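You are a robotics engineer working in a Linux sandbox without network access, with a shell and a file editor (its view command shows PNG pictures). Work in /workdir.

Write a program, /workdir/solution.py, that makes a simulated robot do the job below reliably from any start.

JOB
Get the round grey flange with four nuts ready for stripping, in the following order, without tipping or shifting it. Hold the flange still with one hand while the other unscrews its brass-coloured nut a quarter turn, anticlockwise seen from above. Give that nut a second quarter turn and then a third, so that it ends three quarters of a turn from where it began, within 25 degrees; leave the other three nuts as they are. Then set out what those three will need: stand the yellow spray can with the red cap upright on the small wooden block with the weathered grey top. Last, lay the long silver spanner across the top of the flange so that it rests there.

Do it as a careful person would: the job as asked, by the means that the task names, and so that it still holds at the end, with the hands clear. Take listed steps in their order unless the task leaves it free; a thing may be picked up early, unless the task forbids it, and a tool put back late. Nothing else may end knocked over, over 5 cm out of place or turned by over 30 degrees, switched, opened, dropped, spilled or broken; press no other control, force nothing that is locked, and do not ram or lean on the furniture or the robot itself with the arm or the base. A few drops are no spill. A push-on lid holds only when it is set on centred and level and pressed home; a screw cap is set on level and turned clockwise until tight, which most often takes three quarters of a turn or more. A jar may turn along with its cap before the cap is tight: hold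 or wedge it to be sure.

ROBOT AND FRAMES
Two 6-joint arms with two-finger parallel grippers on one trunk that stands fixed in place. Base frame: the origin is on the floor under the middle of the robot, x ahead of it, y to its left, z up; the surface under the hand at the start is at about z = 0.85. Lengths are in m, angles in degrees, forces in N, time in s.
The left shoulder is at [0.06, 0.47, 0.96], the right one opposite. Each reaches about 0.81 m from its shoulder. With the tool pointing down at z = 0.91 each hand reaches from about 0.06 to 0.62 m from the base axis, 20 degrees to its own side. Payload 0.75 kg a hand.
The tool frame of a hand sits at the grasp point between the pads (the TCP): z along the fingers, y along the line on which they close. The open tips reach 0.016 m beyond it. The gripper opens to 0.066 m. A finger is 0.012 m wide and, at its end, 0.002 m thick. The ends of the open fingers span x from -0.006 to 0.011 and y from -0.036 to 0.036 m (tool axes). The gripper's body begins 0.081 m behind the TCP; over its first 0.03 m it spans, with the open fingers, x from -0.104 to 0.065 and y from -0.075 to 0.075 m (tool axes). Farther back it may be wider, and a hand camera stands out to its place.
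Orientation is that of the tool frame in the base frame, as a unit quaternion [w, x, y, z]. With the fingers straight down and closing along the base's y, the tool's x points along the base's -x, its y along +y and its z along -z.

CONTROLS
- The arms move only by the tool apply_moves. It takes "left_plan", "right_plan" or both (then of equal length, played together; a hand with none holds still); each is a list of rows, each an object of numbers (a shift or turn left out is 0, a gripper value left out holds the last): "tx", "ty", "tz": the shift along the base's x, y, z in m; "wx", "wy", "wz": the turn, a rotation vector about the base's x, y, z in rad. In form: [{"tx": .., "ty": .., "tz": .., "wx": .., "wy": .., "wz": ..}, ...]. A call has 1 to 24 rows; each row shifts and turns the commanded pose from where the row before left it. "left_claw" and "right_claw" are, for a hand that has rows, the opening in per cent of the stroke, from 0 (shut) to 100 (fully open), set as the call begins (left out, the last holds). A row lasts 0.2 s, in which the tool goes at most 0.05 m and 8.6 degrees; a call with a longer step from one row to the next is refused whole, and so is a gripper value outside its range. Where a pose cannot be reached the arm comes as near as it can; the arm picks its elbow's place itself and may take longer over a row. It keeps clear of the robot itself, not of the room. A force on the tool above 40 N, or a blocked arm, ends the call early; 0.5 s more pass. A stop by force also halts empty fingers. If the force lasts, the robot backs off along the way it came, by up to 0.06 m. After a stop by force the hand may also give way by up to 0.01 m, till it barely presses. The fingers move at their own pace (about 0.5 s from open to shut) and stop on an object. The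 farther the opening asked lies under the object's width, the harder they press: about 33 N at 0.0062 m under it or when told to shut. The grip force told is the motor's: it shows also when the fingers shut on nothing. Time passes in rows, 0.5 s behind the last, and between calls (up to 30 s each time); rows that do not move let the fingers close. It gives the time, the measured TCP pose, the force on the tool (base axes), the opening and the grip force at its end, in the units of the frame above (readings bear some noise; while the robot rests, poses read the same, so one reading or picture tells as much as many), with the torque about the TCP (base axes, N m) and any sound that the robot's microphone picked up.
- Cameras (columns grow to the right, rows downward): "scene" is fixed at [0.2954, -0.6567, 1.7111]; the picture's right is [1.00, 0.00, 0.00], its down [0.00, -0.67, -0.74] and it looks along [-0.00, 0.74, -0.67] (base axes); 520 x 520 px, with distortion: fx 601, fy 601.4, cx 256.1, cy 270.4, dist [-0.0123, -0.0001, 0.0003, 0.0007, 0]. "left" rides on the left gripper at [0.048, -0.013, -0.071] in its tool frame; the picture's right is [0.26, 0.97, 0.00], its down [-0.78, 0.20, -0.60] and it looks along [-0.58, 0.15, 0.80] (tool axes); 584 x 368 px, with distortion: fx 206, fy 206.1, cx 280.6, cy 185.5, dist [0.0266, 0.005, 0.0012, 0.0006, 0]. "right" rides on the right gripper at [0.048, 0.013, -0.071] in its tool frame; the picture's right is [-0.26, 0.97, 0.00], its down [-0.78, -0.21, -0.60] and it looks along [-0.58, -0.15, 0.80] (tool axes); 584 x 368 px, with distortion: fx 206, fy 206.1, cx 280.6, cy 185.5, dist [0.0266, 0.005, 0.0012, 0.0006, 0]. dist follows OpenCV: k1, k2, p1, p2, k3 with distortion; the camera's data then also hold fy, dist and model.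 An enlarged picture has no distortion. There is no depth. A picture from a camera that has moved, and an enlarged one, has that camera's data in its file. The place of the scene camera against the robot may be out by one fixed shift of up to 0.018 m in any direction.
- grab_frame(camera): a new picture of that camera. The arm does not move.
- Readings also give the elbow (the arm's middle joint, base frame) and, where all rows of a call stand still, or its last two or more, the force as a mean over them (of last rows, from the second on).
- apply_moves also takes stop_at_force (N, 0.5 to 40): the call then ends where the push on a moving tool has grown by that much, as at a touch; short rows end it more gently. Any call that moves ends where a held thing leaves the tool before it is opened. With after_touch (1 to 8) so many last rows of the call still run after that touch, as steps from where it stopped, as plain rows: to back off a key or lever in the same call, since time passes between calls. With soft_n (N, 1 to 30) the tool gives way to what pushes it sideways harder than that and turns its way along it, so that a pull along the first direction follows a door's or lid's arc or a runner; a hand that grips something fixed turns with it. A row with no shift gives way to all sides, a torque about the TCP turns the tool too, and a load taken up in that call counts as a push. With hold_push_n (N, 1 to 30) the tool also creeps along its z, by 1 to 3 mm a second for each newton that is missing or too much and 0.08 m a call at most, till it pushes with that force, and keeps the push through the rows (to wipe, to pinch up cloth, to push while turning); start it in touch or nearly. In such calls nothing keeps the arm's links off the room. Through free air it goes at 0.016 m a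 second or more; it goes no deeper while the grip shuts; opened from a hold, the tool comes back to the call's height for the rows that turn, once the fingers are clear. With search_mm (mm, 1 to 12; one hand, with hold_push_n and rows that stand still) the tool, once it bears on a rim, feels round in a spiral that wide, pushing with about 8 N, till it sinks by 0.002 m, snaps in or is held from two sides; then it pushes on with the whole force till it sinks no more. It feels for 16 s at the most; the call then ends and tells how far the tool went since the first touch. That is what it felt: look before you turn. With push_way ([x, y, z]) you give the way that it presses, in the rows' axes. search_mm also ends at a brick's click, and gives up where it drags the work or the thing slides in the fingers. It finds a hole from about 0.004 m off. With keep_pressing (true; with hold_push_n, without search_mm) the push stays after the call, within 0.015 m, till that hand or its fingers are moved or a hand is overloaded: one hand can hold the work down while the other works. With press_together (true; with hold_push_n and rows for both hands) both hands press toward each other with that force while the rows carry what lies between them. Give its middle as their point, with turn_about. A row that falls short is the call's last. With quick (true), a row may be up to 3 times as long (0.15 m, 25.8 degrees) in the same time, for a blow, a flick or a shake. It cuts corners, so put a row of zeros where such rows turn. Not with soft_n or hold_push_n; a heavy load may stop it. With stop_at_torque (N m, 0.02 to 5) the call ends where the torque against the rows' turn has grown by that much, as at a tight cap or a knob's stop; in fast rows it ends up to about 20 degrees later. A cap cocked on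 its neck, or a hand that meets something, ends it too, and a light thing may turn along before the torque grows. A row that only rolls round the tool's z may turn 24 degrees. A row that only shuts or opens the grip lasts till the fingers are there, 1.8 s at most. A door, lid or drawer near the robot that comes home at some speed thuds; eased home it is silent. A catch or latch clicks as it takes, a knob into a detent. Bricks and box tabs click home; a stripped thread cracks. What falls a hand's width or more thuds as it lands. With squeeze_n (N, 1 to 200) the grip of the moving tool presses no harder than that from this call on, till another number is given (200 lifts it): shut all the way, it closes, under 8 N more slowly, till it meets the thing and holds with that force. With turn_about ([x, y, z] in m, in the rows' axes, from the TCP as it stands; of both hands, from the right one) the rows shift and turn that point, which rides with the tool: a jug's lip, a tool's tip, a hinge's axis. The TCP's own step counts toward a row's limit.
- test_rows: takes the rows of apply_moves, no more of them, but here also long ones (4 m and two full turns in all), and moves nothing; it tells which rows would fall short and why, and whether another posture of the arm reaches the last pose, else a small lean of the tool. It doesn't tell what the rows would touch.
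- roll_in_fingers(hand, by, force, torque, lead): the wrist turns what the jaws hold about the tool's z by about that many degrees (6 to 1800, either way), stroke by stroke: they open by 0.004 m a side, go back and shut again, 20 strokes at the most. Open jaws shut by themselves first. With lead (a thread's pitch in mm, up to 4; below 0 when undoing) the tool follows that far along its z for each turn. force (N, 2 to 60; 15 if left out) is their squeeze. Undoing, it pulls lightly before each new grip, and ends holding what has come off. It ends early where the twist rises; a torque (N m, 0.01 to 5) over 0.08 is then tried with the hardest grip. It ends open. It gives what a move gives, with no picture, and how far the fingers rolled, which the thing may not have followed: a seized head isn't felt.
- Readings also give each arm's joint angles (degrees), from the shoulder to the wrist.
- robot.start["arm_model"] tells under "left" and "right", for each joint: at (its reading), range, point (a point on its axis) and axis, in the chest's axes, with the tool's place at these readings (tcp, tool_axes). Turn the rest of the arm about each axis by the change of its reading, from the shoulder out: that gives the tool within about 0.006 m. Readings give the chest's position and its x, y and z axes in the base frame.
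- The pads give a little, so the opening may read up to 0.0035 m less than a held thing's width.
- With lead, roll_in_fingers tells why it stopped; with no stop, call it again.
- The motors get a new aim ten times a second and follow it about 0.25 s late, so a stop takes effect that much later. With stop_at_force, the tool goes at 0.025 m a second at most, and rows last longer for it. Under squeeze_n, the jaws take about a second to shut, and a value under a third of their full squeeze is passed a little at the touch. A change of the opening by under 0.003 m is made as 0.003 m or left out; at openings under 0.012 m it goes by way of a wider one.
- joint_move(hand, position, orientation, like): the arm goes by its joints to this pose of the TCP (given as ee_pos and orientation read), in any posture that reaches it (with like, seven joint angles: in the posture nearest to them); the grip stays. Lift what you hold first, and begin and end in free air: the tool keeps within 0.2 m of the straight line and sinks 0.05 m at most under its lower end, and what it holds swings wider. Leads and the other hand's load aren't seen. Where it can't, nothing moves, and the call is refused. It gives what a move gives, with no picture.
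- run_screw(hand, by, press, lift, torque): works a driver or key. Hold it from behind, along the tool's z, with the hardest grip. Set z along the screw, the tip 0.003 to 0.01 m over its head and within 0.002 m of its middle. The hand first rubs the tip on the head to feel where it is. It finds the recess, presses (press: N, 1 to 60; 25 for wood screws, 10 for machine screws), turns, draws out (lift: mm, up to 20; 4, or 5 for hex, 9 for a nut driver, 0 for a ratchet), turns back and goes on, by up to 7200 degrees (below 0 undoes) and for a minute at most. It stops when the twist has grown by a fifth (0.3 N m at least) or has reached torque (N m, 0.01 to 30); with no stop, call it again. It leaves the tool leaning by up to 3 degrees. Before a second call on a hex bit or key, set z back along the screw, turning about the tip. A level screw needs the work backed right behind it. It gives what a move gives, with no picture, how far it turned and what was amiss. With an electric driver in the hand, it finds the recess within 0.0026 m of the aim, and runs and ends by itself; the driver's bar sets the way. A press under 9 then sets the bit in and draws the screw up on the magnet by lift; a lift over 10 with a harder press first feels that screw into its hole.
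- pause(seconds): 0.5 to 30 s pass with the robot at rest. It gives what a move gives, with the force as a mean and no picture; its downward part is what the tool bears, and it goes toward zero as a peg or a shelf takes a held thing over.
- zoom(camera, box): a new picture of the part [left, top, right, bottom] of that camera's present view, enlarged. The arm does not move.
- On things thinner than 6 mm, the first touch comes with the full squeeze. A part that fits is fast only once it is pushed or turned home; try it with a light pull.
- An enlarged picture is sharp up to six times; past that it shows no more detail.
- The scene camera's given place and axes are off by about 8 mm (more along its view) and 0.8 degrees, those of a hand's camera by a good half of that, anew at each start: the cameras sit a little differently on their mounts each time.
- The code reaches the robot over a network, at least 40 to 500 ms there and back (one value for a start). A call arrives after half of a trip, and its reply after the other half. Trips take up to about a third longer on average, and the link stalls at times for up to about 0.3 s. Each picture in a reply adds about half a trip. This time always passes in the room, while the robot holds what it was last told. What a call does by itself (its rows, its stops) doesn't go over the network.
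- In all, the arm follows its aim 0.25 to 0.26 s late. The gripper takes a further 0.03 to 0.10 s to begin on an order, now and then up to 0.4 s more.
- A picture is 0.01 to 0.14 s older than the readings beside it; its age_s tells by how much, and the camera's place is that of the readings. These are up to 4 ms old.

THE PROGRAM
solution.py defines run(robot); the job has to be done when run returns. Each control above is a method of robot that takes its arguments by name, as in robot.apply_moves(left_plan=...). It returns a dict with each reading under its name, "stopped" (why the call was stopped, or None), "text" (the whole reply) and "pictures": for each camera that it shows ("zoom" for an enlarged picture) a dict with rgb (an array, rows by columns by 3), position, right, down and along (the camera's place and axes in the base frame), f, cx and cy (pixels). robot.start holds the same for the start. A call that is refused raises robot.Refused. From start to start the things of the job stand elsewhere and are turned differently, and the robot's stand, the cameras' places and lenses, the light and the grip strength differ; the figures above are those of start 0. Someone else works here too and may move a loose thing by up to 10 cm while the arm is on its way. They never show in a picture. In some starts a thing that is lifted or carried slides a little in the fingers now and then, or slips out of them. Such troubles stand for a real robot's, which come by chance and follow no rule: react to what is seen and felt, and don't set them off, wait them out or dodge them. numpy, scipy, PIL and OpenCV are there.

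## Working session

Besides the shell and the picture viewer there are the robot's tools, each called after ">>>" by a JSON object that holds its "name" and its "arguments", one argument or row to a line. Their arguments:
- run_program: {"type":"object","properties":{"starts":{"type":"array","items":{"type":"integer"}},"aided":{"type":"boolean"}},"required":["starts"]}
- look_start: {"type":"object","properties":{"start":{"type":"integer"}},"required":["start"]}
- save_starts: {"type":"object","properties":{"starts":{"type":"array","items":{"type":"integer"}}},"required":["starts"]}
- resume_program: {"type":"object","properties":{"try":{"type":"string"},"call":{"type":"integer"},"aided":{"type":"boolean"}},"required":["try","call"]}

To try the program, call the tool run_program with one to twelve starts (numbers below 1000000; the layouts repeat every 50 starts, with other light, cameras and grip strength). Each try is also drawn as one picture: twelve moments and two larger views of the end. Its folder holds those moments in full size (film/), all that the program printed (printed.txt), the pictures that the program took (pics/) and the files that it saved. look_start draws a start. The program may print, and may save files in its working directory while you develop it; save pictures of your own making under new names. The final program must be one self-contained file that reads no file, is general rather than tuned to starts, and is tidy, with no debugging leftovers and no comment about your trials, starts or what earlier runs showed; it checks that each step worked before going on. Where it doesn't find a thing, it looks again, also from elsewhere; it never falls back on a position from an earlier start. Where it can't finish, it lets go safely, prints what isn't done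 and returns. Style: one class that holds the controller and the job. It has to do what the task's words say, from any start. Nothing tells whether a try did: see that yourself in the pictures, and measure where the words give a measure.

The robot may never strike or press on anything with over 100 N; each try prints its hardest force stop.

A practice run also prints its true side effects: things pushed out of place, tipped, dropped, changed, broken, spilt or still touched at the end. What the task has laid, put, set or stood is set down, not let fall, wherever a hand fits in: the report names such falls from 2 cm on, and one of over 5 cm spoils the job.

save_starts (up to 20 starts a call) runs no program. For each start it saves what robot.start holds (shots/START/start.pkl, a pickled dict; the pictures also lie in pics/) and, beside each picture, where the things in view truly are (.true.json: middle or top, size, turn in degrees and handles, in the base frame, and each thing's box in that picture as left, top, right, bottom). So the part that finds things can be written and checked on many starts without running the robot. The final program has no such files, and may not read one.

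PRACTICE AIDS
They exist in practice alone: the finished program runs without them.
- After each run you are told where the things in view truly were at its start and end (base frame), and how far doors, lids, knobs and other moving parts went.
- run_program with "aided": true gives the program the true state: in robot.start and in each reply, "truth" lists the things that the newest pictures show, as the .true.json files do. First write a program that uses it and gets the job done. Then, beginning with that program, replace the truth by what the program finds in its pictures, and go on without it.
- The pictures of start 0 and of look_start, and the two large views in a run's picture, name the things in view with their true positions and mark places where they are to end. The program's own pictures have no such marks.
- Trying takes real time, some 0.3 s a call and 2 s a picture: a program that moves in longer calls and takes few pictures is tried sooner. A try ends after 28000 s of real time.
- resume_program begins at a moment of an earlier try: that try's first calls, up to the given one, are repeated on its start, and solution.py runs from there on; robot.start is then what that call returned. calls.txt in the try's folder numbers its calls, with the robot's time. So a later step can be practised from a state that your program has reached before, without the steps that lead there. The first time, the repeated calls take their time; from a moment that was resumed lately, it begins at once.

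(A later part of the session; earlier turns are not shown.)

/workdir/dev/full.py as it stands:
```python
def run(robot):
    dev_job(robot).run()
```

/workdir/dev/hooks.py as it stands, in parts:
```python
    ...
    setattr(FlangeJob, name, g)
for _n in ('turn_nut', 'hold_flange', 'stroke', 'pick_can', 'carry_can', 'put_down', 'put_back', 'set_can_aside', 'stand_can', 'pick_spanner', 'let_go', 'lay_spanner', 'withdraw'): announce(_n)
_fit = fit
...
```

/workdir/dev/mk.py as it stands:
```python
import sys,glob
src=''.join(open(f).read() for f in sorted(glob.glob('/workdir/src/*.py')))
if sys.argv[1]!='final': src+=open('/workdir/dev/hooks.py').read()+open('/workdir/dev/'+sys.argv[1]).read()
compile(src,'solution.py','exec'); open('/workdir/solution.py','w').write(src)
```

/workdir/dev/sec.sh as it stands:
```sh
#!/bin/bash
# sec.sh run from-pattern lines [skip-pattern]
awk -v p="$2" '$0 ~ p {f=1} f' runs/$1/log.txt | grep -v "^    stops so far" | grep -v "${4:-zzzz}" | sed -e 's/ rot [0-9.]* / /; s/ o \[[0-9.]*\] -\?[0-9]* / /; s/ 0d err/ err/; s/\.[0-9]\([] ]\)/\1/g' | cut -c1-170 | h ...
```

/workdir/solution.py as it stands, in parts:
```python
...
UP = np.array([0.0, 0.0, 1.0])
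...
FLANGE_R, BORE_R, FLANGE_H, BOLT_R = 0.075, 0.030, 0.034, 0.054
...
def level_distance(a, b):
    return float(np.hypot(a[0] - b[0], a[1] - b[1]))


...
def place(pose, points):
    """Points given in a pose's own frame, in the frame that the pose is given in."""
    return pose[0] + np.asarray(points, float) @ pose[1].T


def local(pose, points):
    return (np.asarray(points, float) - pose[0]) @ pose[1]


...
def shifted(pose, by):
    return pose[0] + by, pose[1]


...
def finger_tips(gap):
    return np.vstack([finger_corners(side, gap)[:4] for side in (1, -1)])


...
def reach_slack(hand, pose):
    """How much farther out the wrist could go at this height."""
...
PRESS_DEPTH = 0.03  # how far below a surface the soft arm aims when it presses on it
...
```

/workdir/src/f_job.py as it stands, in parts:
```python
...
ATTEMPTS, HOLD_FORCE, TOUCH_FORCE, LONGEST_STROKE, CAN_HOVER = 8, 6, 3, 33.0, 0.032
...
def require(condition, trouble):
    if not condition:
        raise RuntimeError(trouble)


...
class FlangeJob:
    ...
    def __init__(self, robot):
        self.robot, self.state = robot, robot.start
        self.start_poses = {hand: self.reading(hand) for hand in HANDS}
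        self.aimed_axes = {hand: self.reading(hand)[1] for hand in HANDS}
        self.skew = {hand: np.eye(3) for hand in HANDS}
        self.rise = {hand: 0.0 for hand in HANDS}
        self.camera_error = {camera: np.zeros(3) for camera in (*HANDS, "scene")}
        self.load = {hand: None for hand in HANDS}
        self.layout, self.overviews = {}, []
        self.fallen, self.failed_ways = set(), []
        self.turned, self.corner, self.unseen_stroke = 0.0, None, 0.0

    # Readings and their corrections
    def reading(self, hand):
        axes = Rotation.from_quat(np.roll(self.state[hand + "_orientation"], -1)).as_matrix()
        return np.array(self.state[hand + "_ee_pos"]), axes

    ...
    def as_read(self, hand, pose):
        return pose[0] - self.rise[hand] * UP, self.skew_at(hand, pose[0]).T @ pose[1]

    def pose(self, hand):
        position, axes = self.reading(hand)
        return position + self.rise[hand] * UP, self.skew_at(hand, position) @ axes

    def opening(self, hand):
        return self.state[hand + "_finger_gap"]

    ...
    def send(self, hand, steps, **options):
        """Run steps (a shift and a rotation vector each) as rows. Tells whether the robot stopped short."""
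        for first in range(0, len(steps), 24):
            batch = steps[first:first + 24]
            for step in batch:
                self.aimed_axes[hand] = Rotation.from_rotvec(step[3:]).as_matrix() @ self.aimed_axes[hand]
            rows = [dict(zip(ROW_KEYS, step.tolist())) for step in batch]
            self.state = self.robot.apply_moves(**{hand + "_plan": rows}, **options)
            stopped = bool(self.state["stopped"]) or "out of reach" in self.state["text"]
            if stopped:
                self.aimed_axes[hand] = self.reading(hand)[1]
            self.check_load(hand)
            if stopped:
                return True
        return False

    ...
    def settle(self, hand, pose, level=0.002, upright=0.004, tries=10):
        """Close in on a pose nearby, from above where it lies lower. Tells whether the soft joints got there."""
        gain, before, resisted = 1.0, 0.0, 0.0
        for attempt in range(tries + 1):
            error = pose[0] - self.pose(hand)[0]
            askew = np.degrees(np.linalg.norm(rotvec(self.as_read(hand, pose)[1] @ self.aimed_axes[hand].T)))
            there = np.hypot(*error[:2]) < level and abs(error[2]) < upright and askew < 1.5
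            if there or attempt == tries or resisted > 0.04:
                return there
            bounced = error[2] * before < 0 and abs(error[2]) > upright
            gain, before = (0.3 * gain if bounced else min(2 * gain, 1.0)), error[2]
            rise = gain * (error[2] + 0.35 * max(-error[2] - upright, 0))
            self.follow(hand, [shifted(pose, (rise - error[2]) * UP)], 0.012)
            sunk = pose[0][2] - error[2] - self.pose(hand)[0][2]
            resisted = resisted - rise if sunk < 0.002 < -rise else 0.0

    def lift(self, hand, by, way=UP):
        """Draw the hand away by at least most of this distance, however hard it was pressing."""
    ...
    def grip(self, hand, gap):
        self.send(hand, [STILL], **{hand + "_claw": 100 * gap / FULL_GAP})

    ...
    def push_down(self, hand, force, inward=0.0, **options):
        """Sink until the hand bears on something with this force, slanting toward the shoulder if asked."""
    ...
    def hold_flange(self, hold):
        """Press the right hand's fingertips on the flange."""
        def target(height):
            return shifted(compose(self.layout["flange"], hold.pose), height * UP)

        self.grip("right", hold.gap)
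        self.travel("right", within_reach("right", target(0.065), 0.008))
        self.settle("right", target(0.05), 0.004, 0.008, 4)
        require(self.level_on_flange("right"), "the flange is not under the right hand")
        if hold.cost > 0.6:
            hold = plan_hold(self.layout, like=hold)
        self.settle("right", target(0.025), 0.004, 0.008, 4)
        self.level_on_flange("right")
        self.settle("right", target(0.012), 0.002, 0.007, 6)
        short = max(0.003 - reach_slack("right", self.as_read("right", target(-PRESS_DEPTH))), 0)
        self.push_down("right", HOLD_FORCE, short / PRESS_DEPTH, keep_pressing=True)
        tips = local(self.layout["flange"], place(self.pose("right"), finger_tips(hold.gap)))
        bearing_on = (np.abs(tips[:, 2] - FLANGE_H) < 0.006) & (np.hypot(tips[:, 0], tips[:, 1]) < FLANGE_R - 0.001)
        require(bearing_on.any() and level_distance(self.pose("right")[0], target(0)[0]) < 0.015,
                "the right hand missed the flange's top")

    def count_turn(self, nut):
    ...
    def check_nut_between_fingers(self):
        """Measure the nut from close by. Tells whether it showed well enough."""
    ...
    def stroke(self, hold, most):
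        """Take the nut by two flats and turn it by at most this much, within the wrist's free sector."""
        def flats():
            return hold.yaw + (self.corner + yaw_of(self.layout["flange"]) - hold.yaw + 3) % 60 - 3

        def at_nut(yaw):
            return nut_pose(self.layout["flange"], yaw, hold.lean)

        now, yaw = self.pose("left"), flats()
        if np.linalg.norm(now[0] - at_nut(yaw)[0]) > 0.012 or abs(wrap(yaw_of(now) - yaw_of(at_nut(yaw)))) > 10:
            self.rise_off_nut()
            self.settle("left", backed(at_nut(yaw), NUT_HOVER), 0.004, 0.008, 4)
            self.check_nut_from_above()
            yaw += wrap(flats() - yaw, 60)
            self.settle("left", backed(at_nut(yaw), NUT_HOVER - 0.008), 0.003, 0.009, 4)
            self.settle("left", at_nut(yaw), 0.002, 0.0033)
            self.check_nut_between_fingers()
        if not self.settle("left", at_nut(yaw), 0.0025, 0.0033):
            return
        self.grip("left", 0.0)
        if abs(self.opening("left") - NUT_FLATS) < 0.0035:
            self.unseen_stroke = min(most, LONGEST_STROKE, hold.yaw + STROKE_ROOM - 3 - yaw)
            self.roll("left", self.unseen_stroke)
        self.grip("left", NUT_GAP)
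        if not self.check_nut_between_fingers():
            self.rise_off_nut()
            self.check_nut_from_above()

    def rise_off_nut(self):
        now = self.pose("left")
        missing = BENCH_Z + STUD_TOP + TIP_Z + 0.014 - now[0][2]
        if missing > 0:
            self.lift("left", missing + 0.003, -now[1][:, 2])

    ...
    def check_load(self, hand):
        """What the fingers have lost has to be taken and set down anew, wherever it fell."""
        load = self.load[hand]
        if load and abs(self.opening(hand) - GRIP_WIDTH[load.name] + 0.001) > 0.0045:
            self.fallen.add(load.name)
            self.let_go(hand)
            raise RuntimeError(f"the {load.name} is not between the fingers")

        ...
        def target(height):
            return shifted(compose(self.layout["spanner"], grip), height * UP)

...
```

```bash
cd /workdir && grep -n "force\b\|stopped" runs/014_start14/log.txt | head; bash dev/sec.sh 014_start14 "== hold_flange" 100 "best_fit\|skew\|face_brass\|fit_nut\|^  v"
```

```text
182:#85 t224 L1 left_claw=51.5 [540.1 114.8 901.4] cmd [0.0 0.0 0.0] 0d err [-1.6 0.3 -6.2] rot 1.9 F [-4 2 1] gap 33.5 0N o [903.3] 1 stopped in row 1 (left hand): the force on the tool passed its limit at 40 N (the readings are from after the stop); the commanded pose is now the measured one
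183:    stopped in row 1 (left hand): the force on the tool passed its limit at 40 N (the readings are from after the stop); the commanded pose is now the measured one
230:#113 t256 L1 left_claw=51.5 [541.3 114.0 904.0] cmd [0.0 0.0 0.0] 0d err [-1.6 0.8 -5.0] rot 3.9 F [-6 4 1] gap 34.4 1N o [902.6] 2 stopped in row 1 (left hand): the force on the tool passed its limit at 40 N (the readings are from after the stop); the commanded pose is now the measured one
231:    stopped in row 1 (left hand): the force on the tool passed its limit at 40 N (the readings are from after the stop); the commanded pose is now the measured one
== hold_flange
#41 t153 R1 right_claw=93 [299 -247 1157] cmd [0 0 0] err [0 0 0] F [-6 -8 -8] gap 61 0N 
#42 t159 R24 [505 64 1088] cmd [204 311 -61] 45d err [1 0 -7] F [-15 -27 -9] gap 61 0N 
#43 t164 R20 [528 115 960] cmd [26 49 -126] 5d err [-4 2 -0] F [-14 -25 2] gap 61 0N 
  > settle (right, 0.004, 0.008, 4) -> True
  > level (right) -> ([595 134 850] yaw 0 tilt 0.0)
  > level_on_flange (right) -> True
  > plan_hold () -> (2.479, ([66 -6 57] yaw 36 tilt 111.2), 0.062, [-18.3865   0.5055], -115.8, [-48.1914   0.0637 -26.2631  21.2457 -20.3449 -83.7476 -18.3865   0.5055])
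#45 t170 R5 [535 102 910] cmd [7 -10 -24] 1d err [-0 -2 -26] F [15 29 -6] gap 61 0N 
#46 t172 R2 [536 104 923] cmd [0 2 5] err [0 -0 7] F [-7 -15 -3] gap 61 0N 
  > settle (right, 0.004, 0.008, 4) -> True
  > level (right) -> ([597 132 850] yaw -0 tilt 0.0)
  > level_on_flange (right) -> True
#48 t173 R3 [538 103 917] cmd [1 -2 -7] 1d err [0 0 1] F [10 20 -3] gap 61 0N 
  > settle (right, 0.002, 0.007, 6) -> True
#49 t177 R14 hold_push_n=6 keep_pressing=True [539 104 904] cmd [0 0 0] err [1 1 -13] F [5 8 7] gap 61 0N 
#50 t180 R14 hold_push_n=6 keep_pressing=True [540 105 903] cmd [0 0 0] err [0 0 -0] F [-9 -13 10] gap 61 0N 
  = hold miss [2 2 0] tip r [62 0] slack [10]
#51 t182 L1 left_claw=51 [309 380 1161] cmd [0 0 0] err [-0 0 0] F [-2 2 -5] gap 34 0N 
#52 t187 L24 [532 154 996] cmd [223 -228 -160] 74d err [-1 1 -5] F [-26 15 -10] gap 34 0N 
#53 t188 L1 [532 154 996] cmd [0 0 0] err [0 -0 0] F [-24 12 -9] gap 34 0N 
  > level (left, -148.9) -> ([587 136 850] yaw -148 tilt 0.0)
  = turned 0 truth 0 nut in tool [-10 12 106]
== stroke
#56 t191 L8 [540 122 952] cmd [9 -32 -43] 19d err [-1 0 -0] F [-22 14 -5] gap 34 0N 
#57 t193 L3 [543 120 941] cmd [1 -0 -14] err [1 -1 3] F [8 -5 6] gap 34 0N 
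  > settle (left, 0.004, 0.008, 4) -> True
  > level (left, -148.9) -> ([588 138 850] yaw -148 tilt 0.0)
  = turned 1 truth 0 nut in tool [2 0 43]
#60 t195 L3 [542 119 927] cmd [-0 0 -12] 1d err [0 -1 -1] F [8 -5 7] gap 34 0N 
  > settle (left, 0.003, 0.009, 4) -> True
#61 t196 L3 [542 116 915] cmd [-0 -5 -14] err [0 2 2] F [-3 2 3] gap 34 0N 
#62 t197 L2 [541 113 907] cmd [-0 -2 -7] err [-0 -0 -0] F [-3 3 5] gap 34 0N 
  > settle (left, 0.002, 0.0033) -> True
  = turned 1 truth 0 nut in tool [-0 0 8]
  > settle (left, 0.0025, 0.0033) -> True
#64 t199 L1 left_claw=0 [541 112 906] cmd [0 0 0] err [0 -0 -0] F [16 -10 10] gap 19 33N 
#65 t201 L5 [541 113 906] cmd [0 0 0] 22d err [0 0 -0] F [19 -11 12] gap 20 33N 
#66 t202 L1 left_claw=51 [542 113 904] cmd [0 0 0] err [0 -0 -1] F [22 -13 12] gap 34 0N 
  = turned 20 truth 19 nut in tool [-0 -0 5]
== stroke
#68 t204 L5 [540 122 921] cmd [0 10 30] 1d err [-2 -1 -13] F [-16 9 -7] gap 34 0N 
#69 t205 L3 [542 123 943] cmd [2 1 13] err [-0 -0 8] F [-24 14 -7] gap 34 0N 
#70 t208 L11 [544 125 932] cmd [-0 0 -8] 63d err [2 1 -2] F [16 -10 6] gap 34 0N 
  > settle (left, 0.004, 0.008, 4) -> True
  > level (left, -148.9) -> ([588 136 850] yaw -148 tilt 0.0)
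  = turned 16 truth 19 nut in tool [-5 2 37]
#73 t210 L2 [541 120 931] cmd [-1 -6 -6] 3d err [-1 1 5] F [-21 13 -2] gap 34 0N 
  > settle (left, 0.003, 0.009, 4) -> True
#74 t212 L3 [543 112 917] cmd [0 -7 -18] err [1 -0 4] F [1 0 5] gap 34 0N 
#75 t213 L2 [544 110 912] cmd [-1 0 -9] err [2 -2 3] F [23 -15 14] gap 34 0N 
#76 t214 L2 [543 111 911] cmd [-2 2 -5] err [0 -0 5] F [23 -14 16] gap 34 1N 
#77 t215 L2 [543 111 910] cmd [-0 0 -5] err [0 -0 4] F [22 -13 18] gap 34 1N 
#78 t216 L2 [543 111 910] cmd [-0 0 -4] err [1 -1 4] F [21 -12 19] gap 34 1N 
#79 t218 L2 [542 111 909] cmd [-1 1 -4] err [0 -0 3] F [20 -12 21] gap 34 2N 
#80 t219 L2 [543 111 909] cmd [-0 0 -4] err [0 -0 3] F [19 -12 22] gap 34 2N 
#81 t220 L2 [543 111 908] cmd [-0 0 -3] err [0 -1 3] F [19 -11 24] gap 34 1N 
  > settle (left, 0.002, 0.0033) -> True
  = turned 19 truth 19 nut in tool [0 -1 9]
  > settle (left, 0.0025, 0.0033) -> True
#83 t221 L1 left_claw=0 [541 114 908] cmd [0 0 0] err [-1 3 0] F [16 -6 27] gap 20 33N 
#84 t224 L7 [541 114 907] cmd [0 0 0] 33d err [0 -0 -0] F [-6 6 17] gap 18 32N 
#85 t224 L1 left_claw=51 [540 114 901] cmd [0 0 0] err [-1 0 -6] F [-4 2 1] gap 33 0N stopped in row 1 (left hand): the force on the tool passed its limit at 40 N (the re
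    stopped in row 1 (left hand): the force on the tool passed its limit at 40 N (the readings are from after the stop); the commanded pose is now the measured one
  = turned 51 truth 47 nut in tool [-5 2 4]
== stroke
#87 t226 L2 [544 112 911] cmd [3 -2 3] 3d err [0 0 5] F [-27 16 -5] gap 33 0N 
#88 t227 L2 [544 112 911] cmd [-0 -0 -1] err [0 0 1] F [-7 5 0] gap 33 0N 
#89 t228 L2 [543 111 907] cmd [-0 -0 -2] err [0 -0 -1] F [10 -5 5] gap 33 0N 
  > settle (left, 0.0025, 0.0033) -> True
#90 t229 L1 left_claw=0 [542 110 906] cmd [0 0 0] err [-1 -1 -0] F [4 -2 6] gap 19 32N 
#91 t231 L6 [543 111 905] cmd [0 0 0] 31d err [0 0 -1] F [-24 15 -0] gap 20 33N 
#92 t233 L1 left_claw=51 [543 111 905] cmd [0 0 0] err [0 -0 -0] F [2 -1 2] gap 34 0N 
  = turned 85 truth 78 nut in tool [-0 0 7]
== stroke
#94 t234 L4 [539 120 909] cmd [-0 9 28] 1d err [-3 0 -25] F [-3 1 -9] gap 34 0N 
#95 t236 L4 [544 118 955] cmd [3 -0 25] err [1 -2 21] F [-24 14 -8] gap 34 0N 
#96 t239 L10 [546 122 936] cmd [-0 3 -17] 57d err [1 0 -2] F [-3 1 -1] gap 34 0N 
  > settle (left, 0.004, 0.008, 4) -> True
  > level (left, -148.9) -> ([590 136 850] yaw -148 tilt 0.0)
  = turned 79 truth 78 nut in tool [-3 -1 40]
#99 t241 L2 [545 121 922] cmd [-2 -4 -9] 5d err [1 2 -4] F [21 -12 5] gap 34 0N 
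  > settle (left, 0.003, 0.009, 4) -> True
#100 t242 L3 [543 111 920] cmd [-1 -9 -12] err [-0 -0 10] F [13 -7 6] gap 34 0N 
#101 t243 L2 [544 110 912] cmd [0 0 -10] err [0 -1 2] F [23 -13 11] gap 34 0N 
#102 t245 L2 [544 110 912] cmd [-0 1 -5] err [0 -1 5] F [24 -13 13] gap 34 1N 
#103 t246 L2 [544 110 911] cmd [-0 1 -5] err [0 -1 4] F [22 -14 14] gap 34 1N 
#104 t247 L2 [543 111 910] cmd [-0 1 -4] err [-0 -0 4] F [20 -13 16] gap 34 2N 
#105 t248 L2 [543 111 910] cmd [0 0 -4] err [-0 -0 4] F [20 -12 16] gap 34 2N 
#106 t249 L2 [543 110 909] cmd [0 0 -4] err [-0 -1 3] F [17 -11 18] gap 34 0N 
#107 t250 L2 [543 110 909] cmd [0 1 -3] err [-0 -1 3] F [17 -11 21] gap 34 1N 
#108 t251 L2 [544 110 909] cmd [0 1 -3] err [0 -1 3] F [14 -11 21] gap 34 1N 
#109 t253 L2 [543 110 908] cmd [-0 1 -3] err [-0 -1 2] F [16 -14 23] gap 34 1N 
  > settle (left, 0.002, 0.0033) -> True
  = turned 77 truth 78 nut in tool [0 -0 9]
  > settle (left, 0.0025, 0.0033) -> True
#111 t254 L1 left_claw=0 [542 113 908] cmd [0 0 0] err [-0 2 -0] F [14 -10 25] gap 20 32N 
#112 t255 L2 [542 113 909] cmd [0 0 0] 4d err [0 -0 0] F [3 -4 21] gap 20 33N 
#113 t256 L1 left_claw=51 [541 114 904] cmd [0 0 0] err [-1 0 -5] F [-6 4 1] gap 34 1N stopped in row 1 (left hand): the force on the tool passed its limit at 40 N (the r
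    stopped in row 1 (left hand): the force on the tool passed its limit at 40 N (the readings are from after the stop); the commanded pose is now the measured one
```

```bash
cd /workdir && grep -H "hold miss" runs/01[234]*/log.txt | sed 's/runs.//; s/.log.txt//'; grep -c . runs/014*/calls.txt; for r in runs/014*; do tail -1 $r/calls.txt; done; cat runs/014_start8/printed.txt | head -20
```

```text
013_start0:  = hold miss [0.5 1.1 -0.6] tip r [57.6 -0.3] slack [9.3]
013_start11:  = hold miss [-3.0 -2.9 -13.7] tip r [74.3 -13.1] slack [10.9]
013_start11:  = hold miss [-1.3 -2.8 -1.9] tip r [75.0 -2.3] slack [9.7]
013_start14:  = hold miss [1.6 2.1 0.3] tip r [68.7 -0.1] slack [14.2]
013_start17:  = hold miss [1.4 1.1 1.7] tip r [65.2 2.2] slack [15.6]
013_start23:  = hold miss [2.2 -0.8 27.2] tip r [67.4 27.9] slack [7.0]
013_start23:  = hold miss [-3.0 -11.2 -4.0] tip r [80.4 -4.4] slack [14.3]
013_start26:  = hold miss [0.1 0.9 2.4] tip r [64.9 2.9] slack [14.7]
013_start6:  = hold miss [3.1 3.4 1.6] tip r [67.8 1.4] slack [28.6]
013_start7:  = hold miss [0.5 2.3 -0.1] tip r [65.0 -0.4] slack [20.0]
014_start0:  = hold miss [0.3 2.8 -0.6] tip r [57.3 -0.2] slack [6.7]
014_start11:  = hold miss [-8.9 -0.9 -13.2] tip r [77.2 -13.8] slack [10.9]
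014_start14:  = hold miss [2.4 2.6 0.2] tip r [62.1 0.7] slack [10.4]
014_start14:  = hold miss [3.0 0.7 0.9] tip r [63.7 0.4] slack [14.3]
014_start17:  = hold miss [1.3 0.4 0.9] tip r [61.7 1.2] slack [12.6]
014_start5:  = hold miss [2.7 1.9 1.9] tip r [55.5 2.1] slack [29.3]
014_start8:  = hold miss [0.1 2.9 1.7] tip r [57.0 1.9] slack [25.4]
runs/014_start0/calls.txt:253
runs/014_start11/calls.txt:170
runs/014_start14/calls.txt:312
runs/014_start17/calls.txt:181
runs/014_start5/calls.txt:184
runs/014_start8/calls.txt:184
253 422.2 s grab_frame
170 291.1 s grab_frame
312 618.4 s grab_frame
181 290.2 s grab_frame
184 367.7 s grab_frame
184 334.8 s grab_frame
Traceback (most recent call last):
  File "solution.py", line 1617, in run
    dev_job(robot).run()
    ~~~~~~~~~~~~~~~~~~^^
  File "solution.py", line 1518, in run
    if not self.attempt(step):
           ~~~~~~~~~~~~^^^^^^
  File "solution.py", line 1505, in attempt
    step()
    ~~~~^^
  File "solution.py", line 1593, in g
    log('==', name); return f(*a, **k)
                            ~^^^^^^^^^
  File "solution.py", line 1465, in lay_spanner
    grip, across = plan_spanner(self.layout, self.overviews, self.failed_ways)
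                   ~~~~~~~~~~~~^^^^^^^^^^^^^^^^^^^^^^^^^^^^^^^^^^^^^^^^^^^^^^^
```

```bash
cd /workdir && cp -r src dev/src_014 && python3 - <<'E'
import re
p='src/f_job.py'; s=open(p).read()
def rep(a,b,cnt=1):
    global s
    assert s.count(a)==cnt,(s.count(a),a); s=s.replace(a,b)
rep('''        self.fallen, self.failed_ways = set(), []
''','''        self.fallen, self.failed_ways = set(), []
        self.pressing = False
''')
rep('''            if stopped:
                self.aimed_axes[hand] = self.reading(hand)[1]
            self.check_load(hand)
''','''            if stopped:
                self.aimed_axes[hand] = self.reading(hand)[1]
            if self.state["stopped"]:
                self.pressing = False
            self.check_load(hand)
''')
rep('''        gain, before, resisted = 1.0, 0.0, 0.0
''','''        gain, before, resisted, play = 1.0, 0.0, 0.0, 0.04
''')
rep('''            if there or attempt == tries or resisted > 0.04:
''','''            if there or attempt == tries or resisted > play:
''')
rep('''            resisted = resisted - rise if sunk < 0.002 < -rise else 0.0
''','''            resisted = resisted - rise if sunk < 0.002 < -rise else 0.0
            play = 0.04 if rise > 0 else 0.012 if sunk > 0.002 else play  # the joints stick only on turning back
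''')
rep('''        short = max(0.003 - reach_slack("right", self.as_read("right", target(-PRESS_DEPTH))), 0)
        self.push_down("right", HOLD_FORCE, short / PRESS_DEPTH, keep_pressing=True)
        tips = local(self.layout["flange"], place(self.pose("right"), finger_tips(hold.gap)))
        bearing_on = (np.abs(tips[:, 2] - FLANGE_H) < 0.006) & (np.hypot(tips[:, 0], tips[:, 1]) < FLANGE_R - 0.001)
        require(bearing_on.any() and level_distance(self.pose("right")[0], target(0)[0]) < 0.015,
                "the right hand missed the flange's top")
''','''        self.press_flange(target(0))

    def press_flange(self, pose):
        """Bear down on the flange with the right hand at this pose, more lightly where the arm is at full stretch."""
        def short(depth):
            return max(0.003 - reach_slack("right", self.as_read("right", shifted(pose, -depth * UP))), 0)

        force, depth = (TOUCH_FORCE, PRESS_DEPTH / 2) if short(PRESS_DEPTH) else (HOLD_FORCE, PRESS_DEPTH)
        self.push_down("right", force, short(depth) / (depth + self.pose("right")[0][2] - pose[0][2]), keep_pressing=True)
        tips = local(self.layout["flange"], place(self.pose("right"), finger_tips(self.opening("right"))))
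        x, y, z = tips[tips[:, 2].argmin()]
        require(abs(z - FLANGE_H) < 0.006 and np.hypot(x, y) < FLANGE_R and level_distance(self.pose("right")[0], pose[0]) < 0.015,
                "the right hand missed the flange's top")
        self.pressing = True
''')
rep('''            self.settle("left", at_nut(yaw), 0.002, 0.0033)
            self.check_nut_between_fingers()
        if not self.settle("left", at_nut(yaw), 0.0025, 0.0033):
            return
        self.grip("left", 0.0)
''','''            if not self.settle("left", at_nut(yaw), 0.002, 0.0033):
                return self.rise_off_nut()
            self.check_nut_between_fingers()
        if not self.settle("left", at_nut(yaw), 0.0025, 0.0033):
            return self.rise_off_nut()
        if not self.pressing:
            self.press_flange(self.pose("right"))
        self.grip("left", 0.0)
''')
open(p,'w').write(s)
p='dev/hooks.py'; s=open(p).read()
rep("for _n in ('turn_nut', 'hold_flange',","for _n in ('turn_nut', 'hold_flange', 'press_flange',")
open(p,'w').write(s)
E
python3 dev/mk.py full.py && python3 -c "import ast;ast.parse(open('solution.py').read())"; pip list 2>/dev/null | grep -i "flake\|lint\|ruff"
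```

```text
(no output)
```

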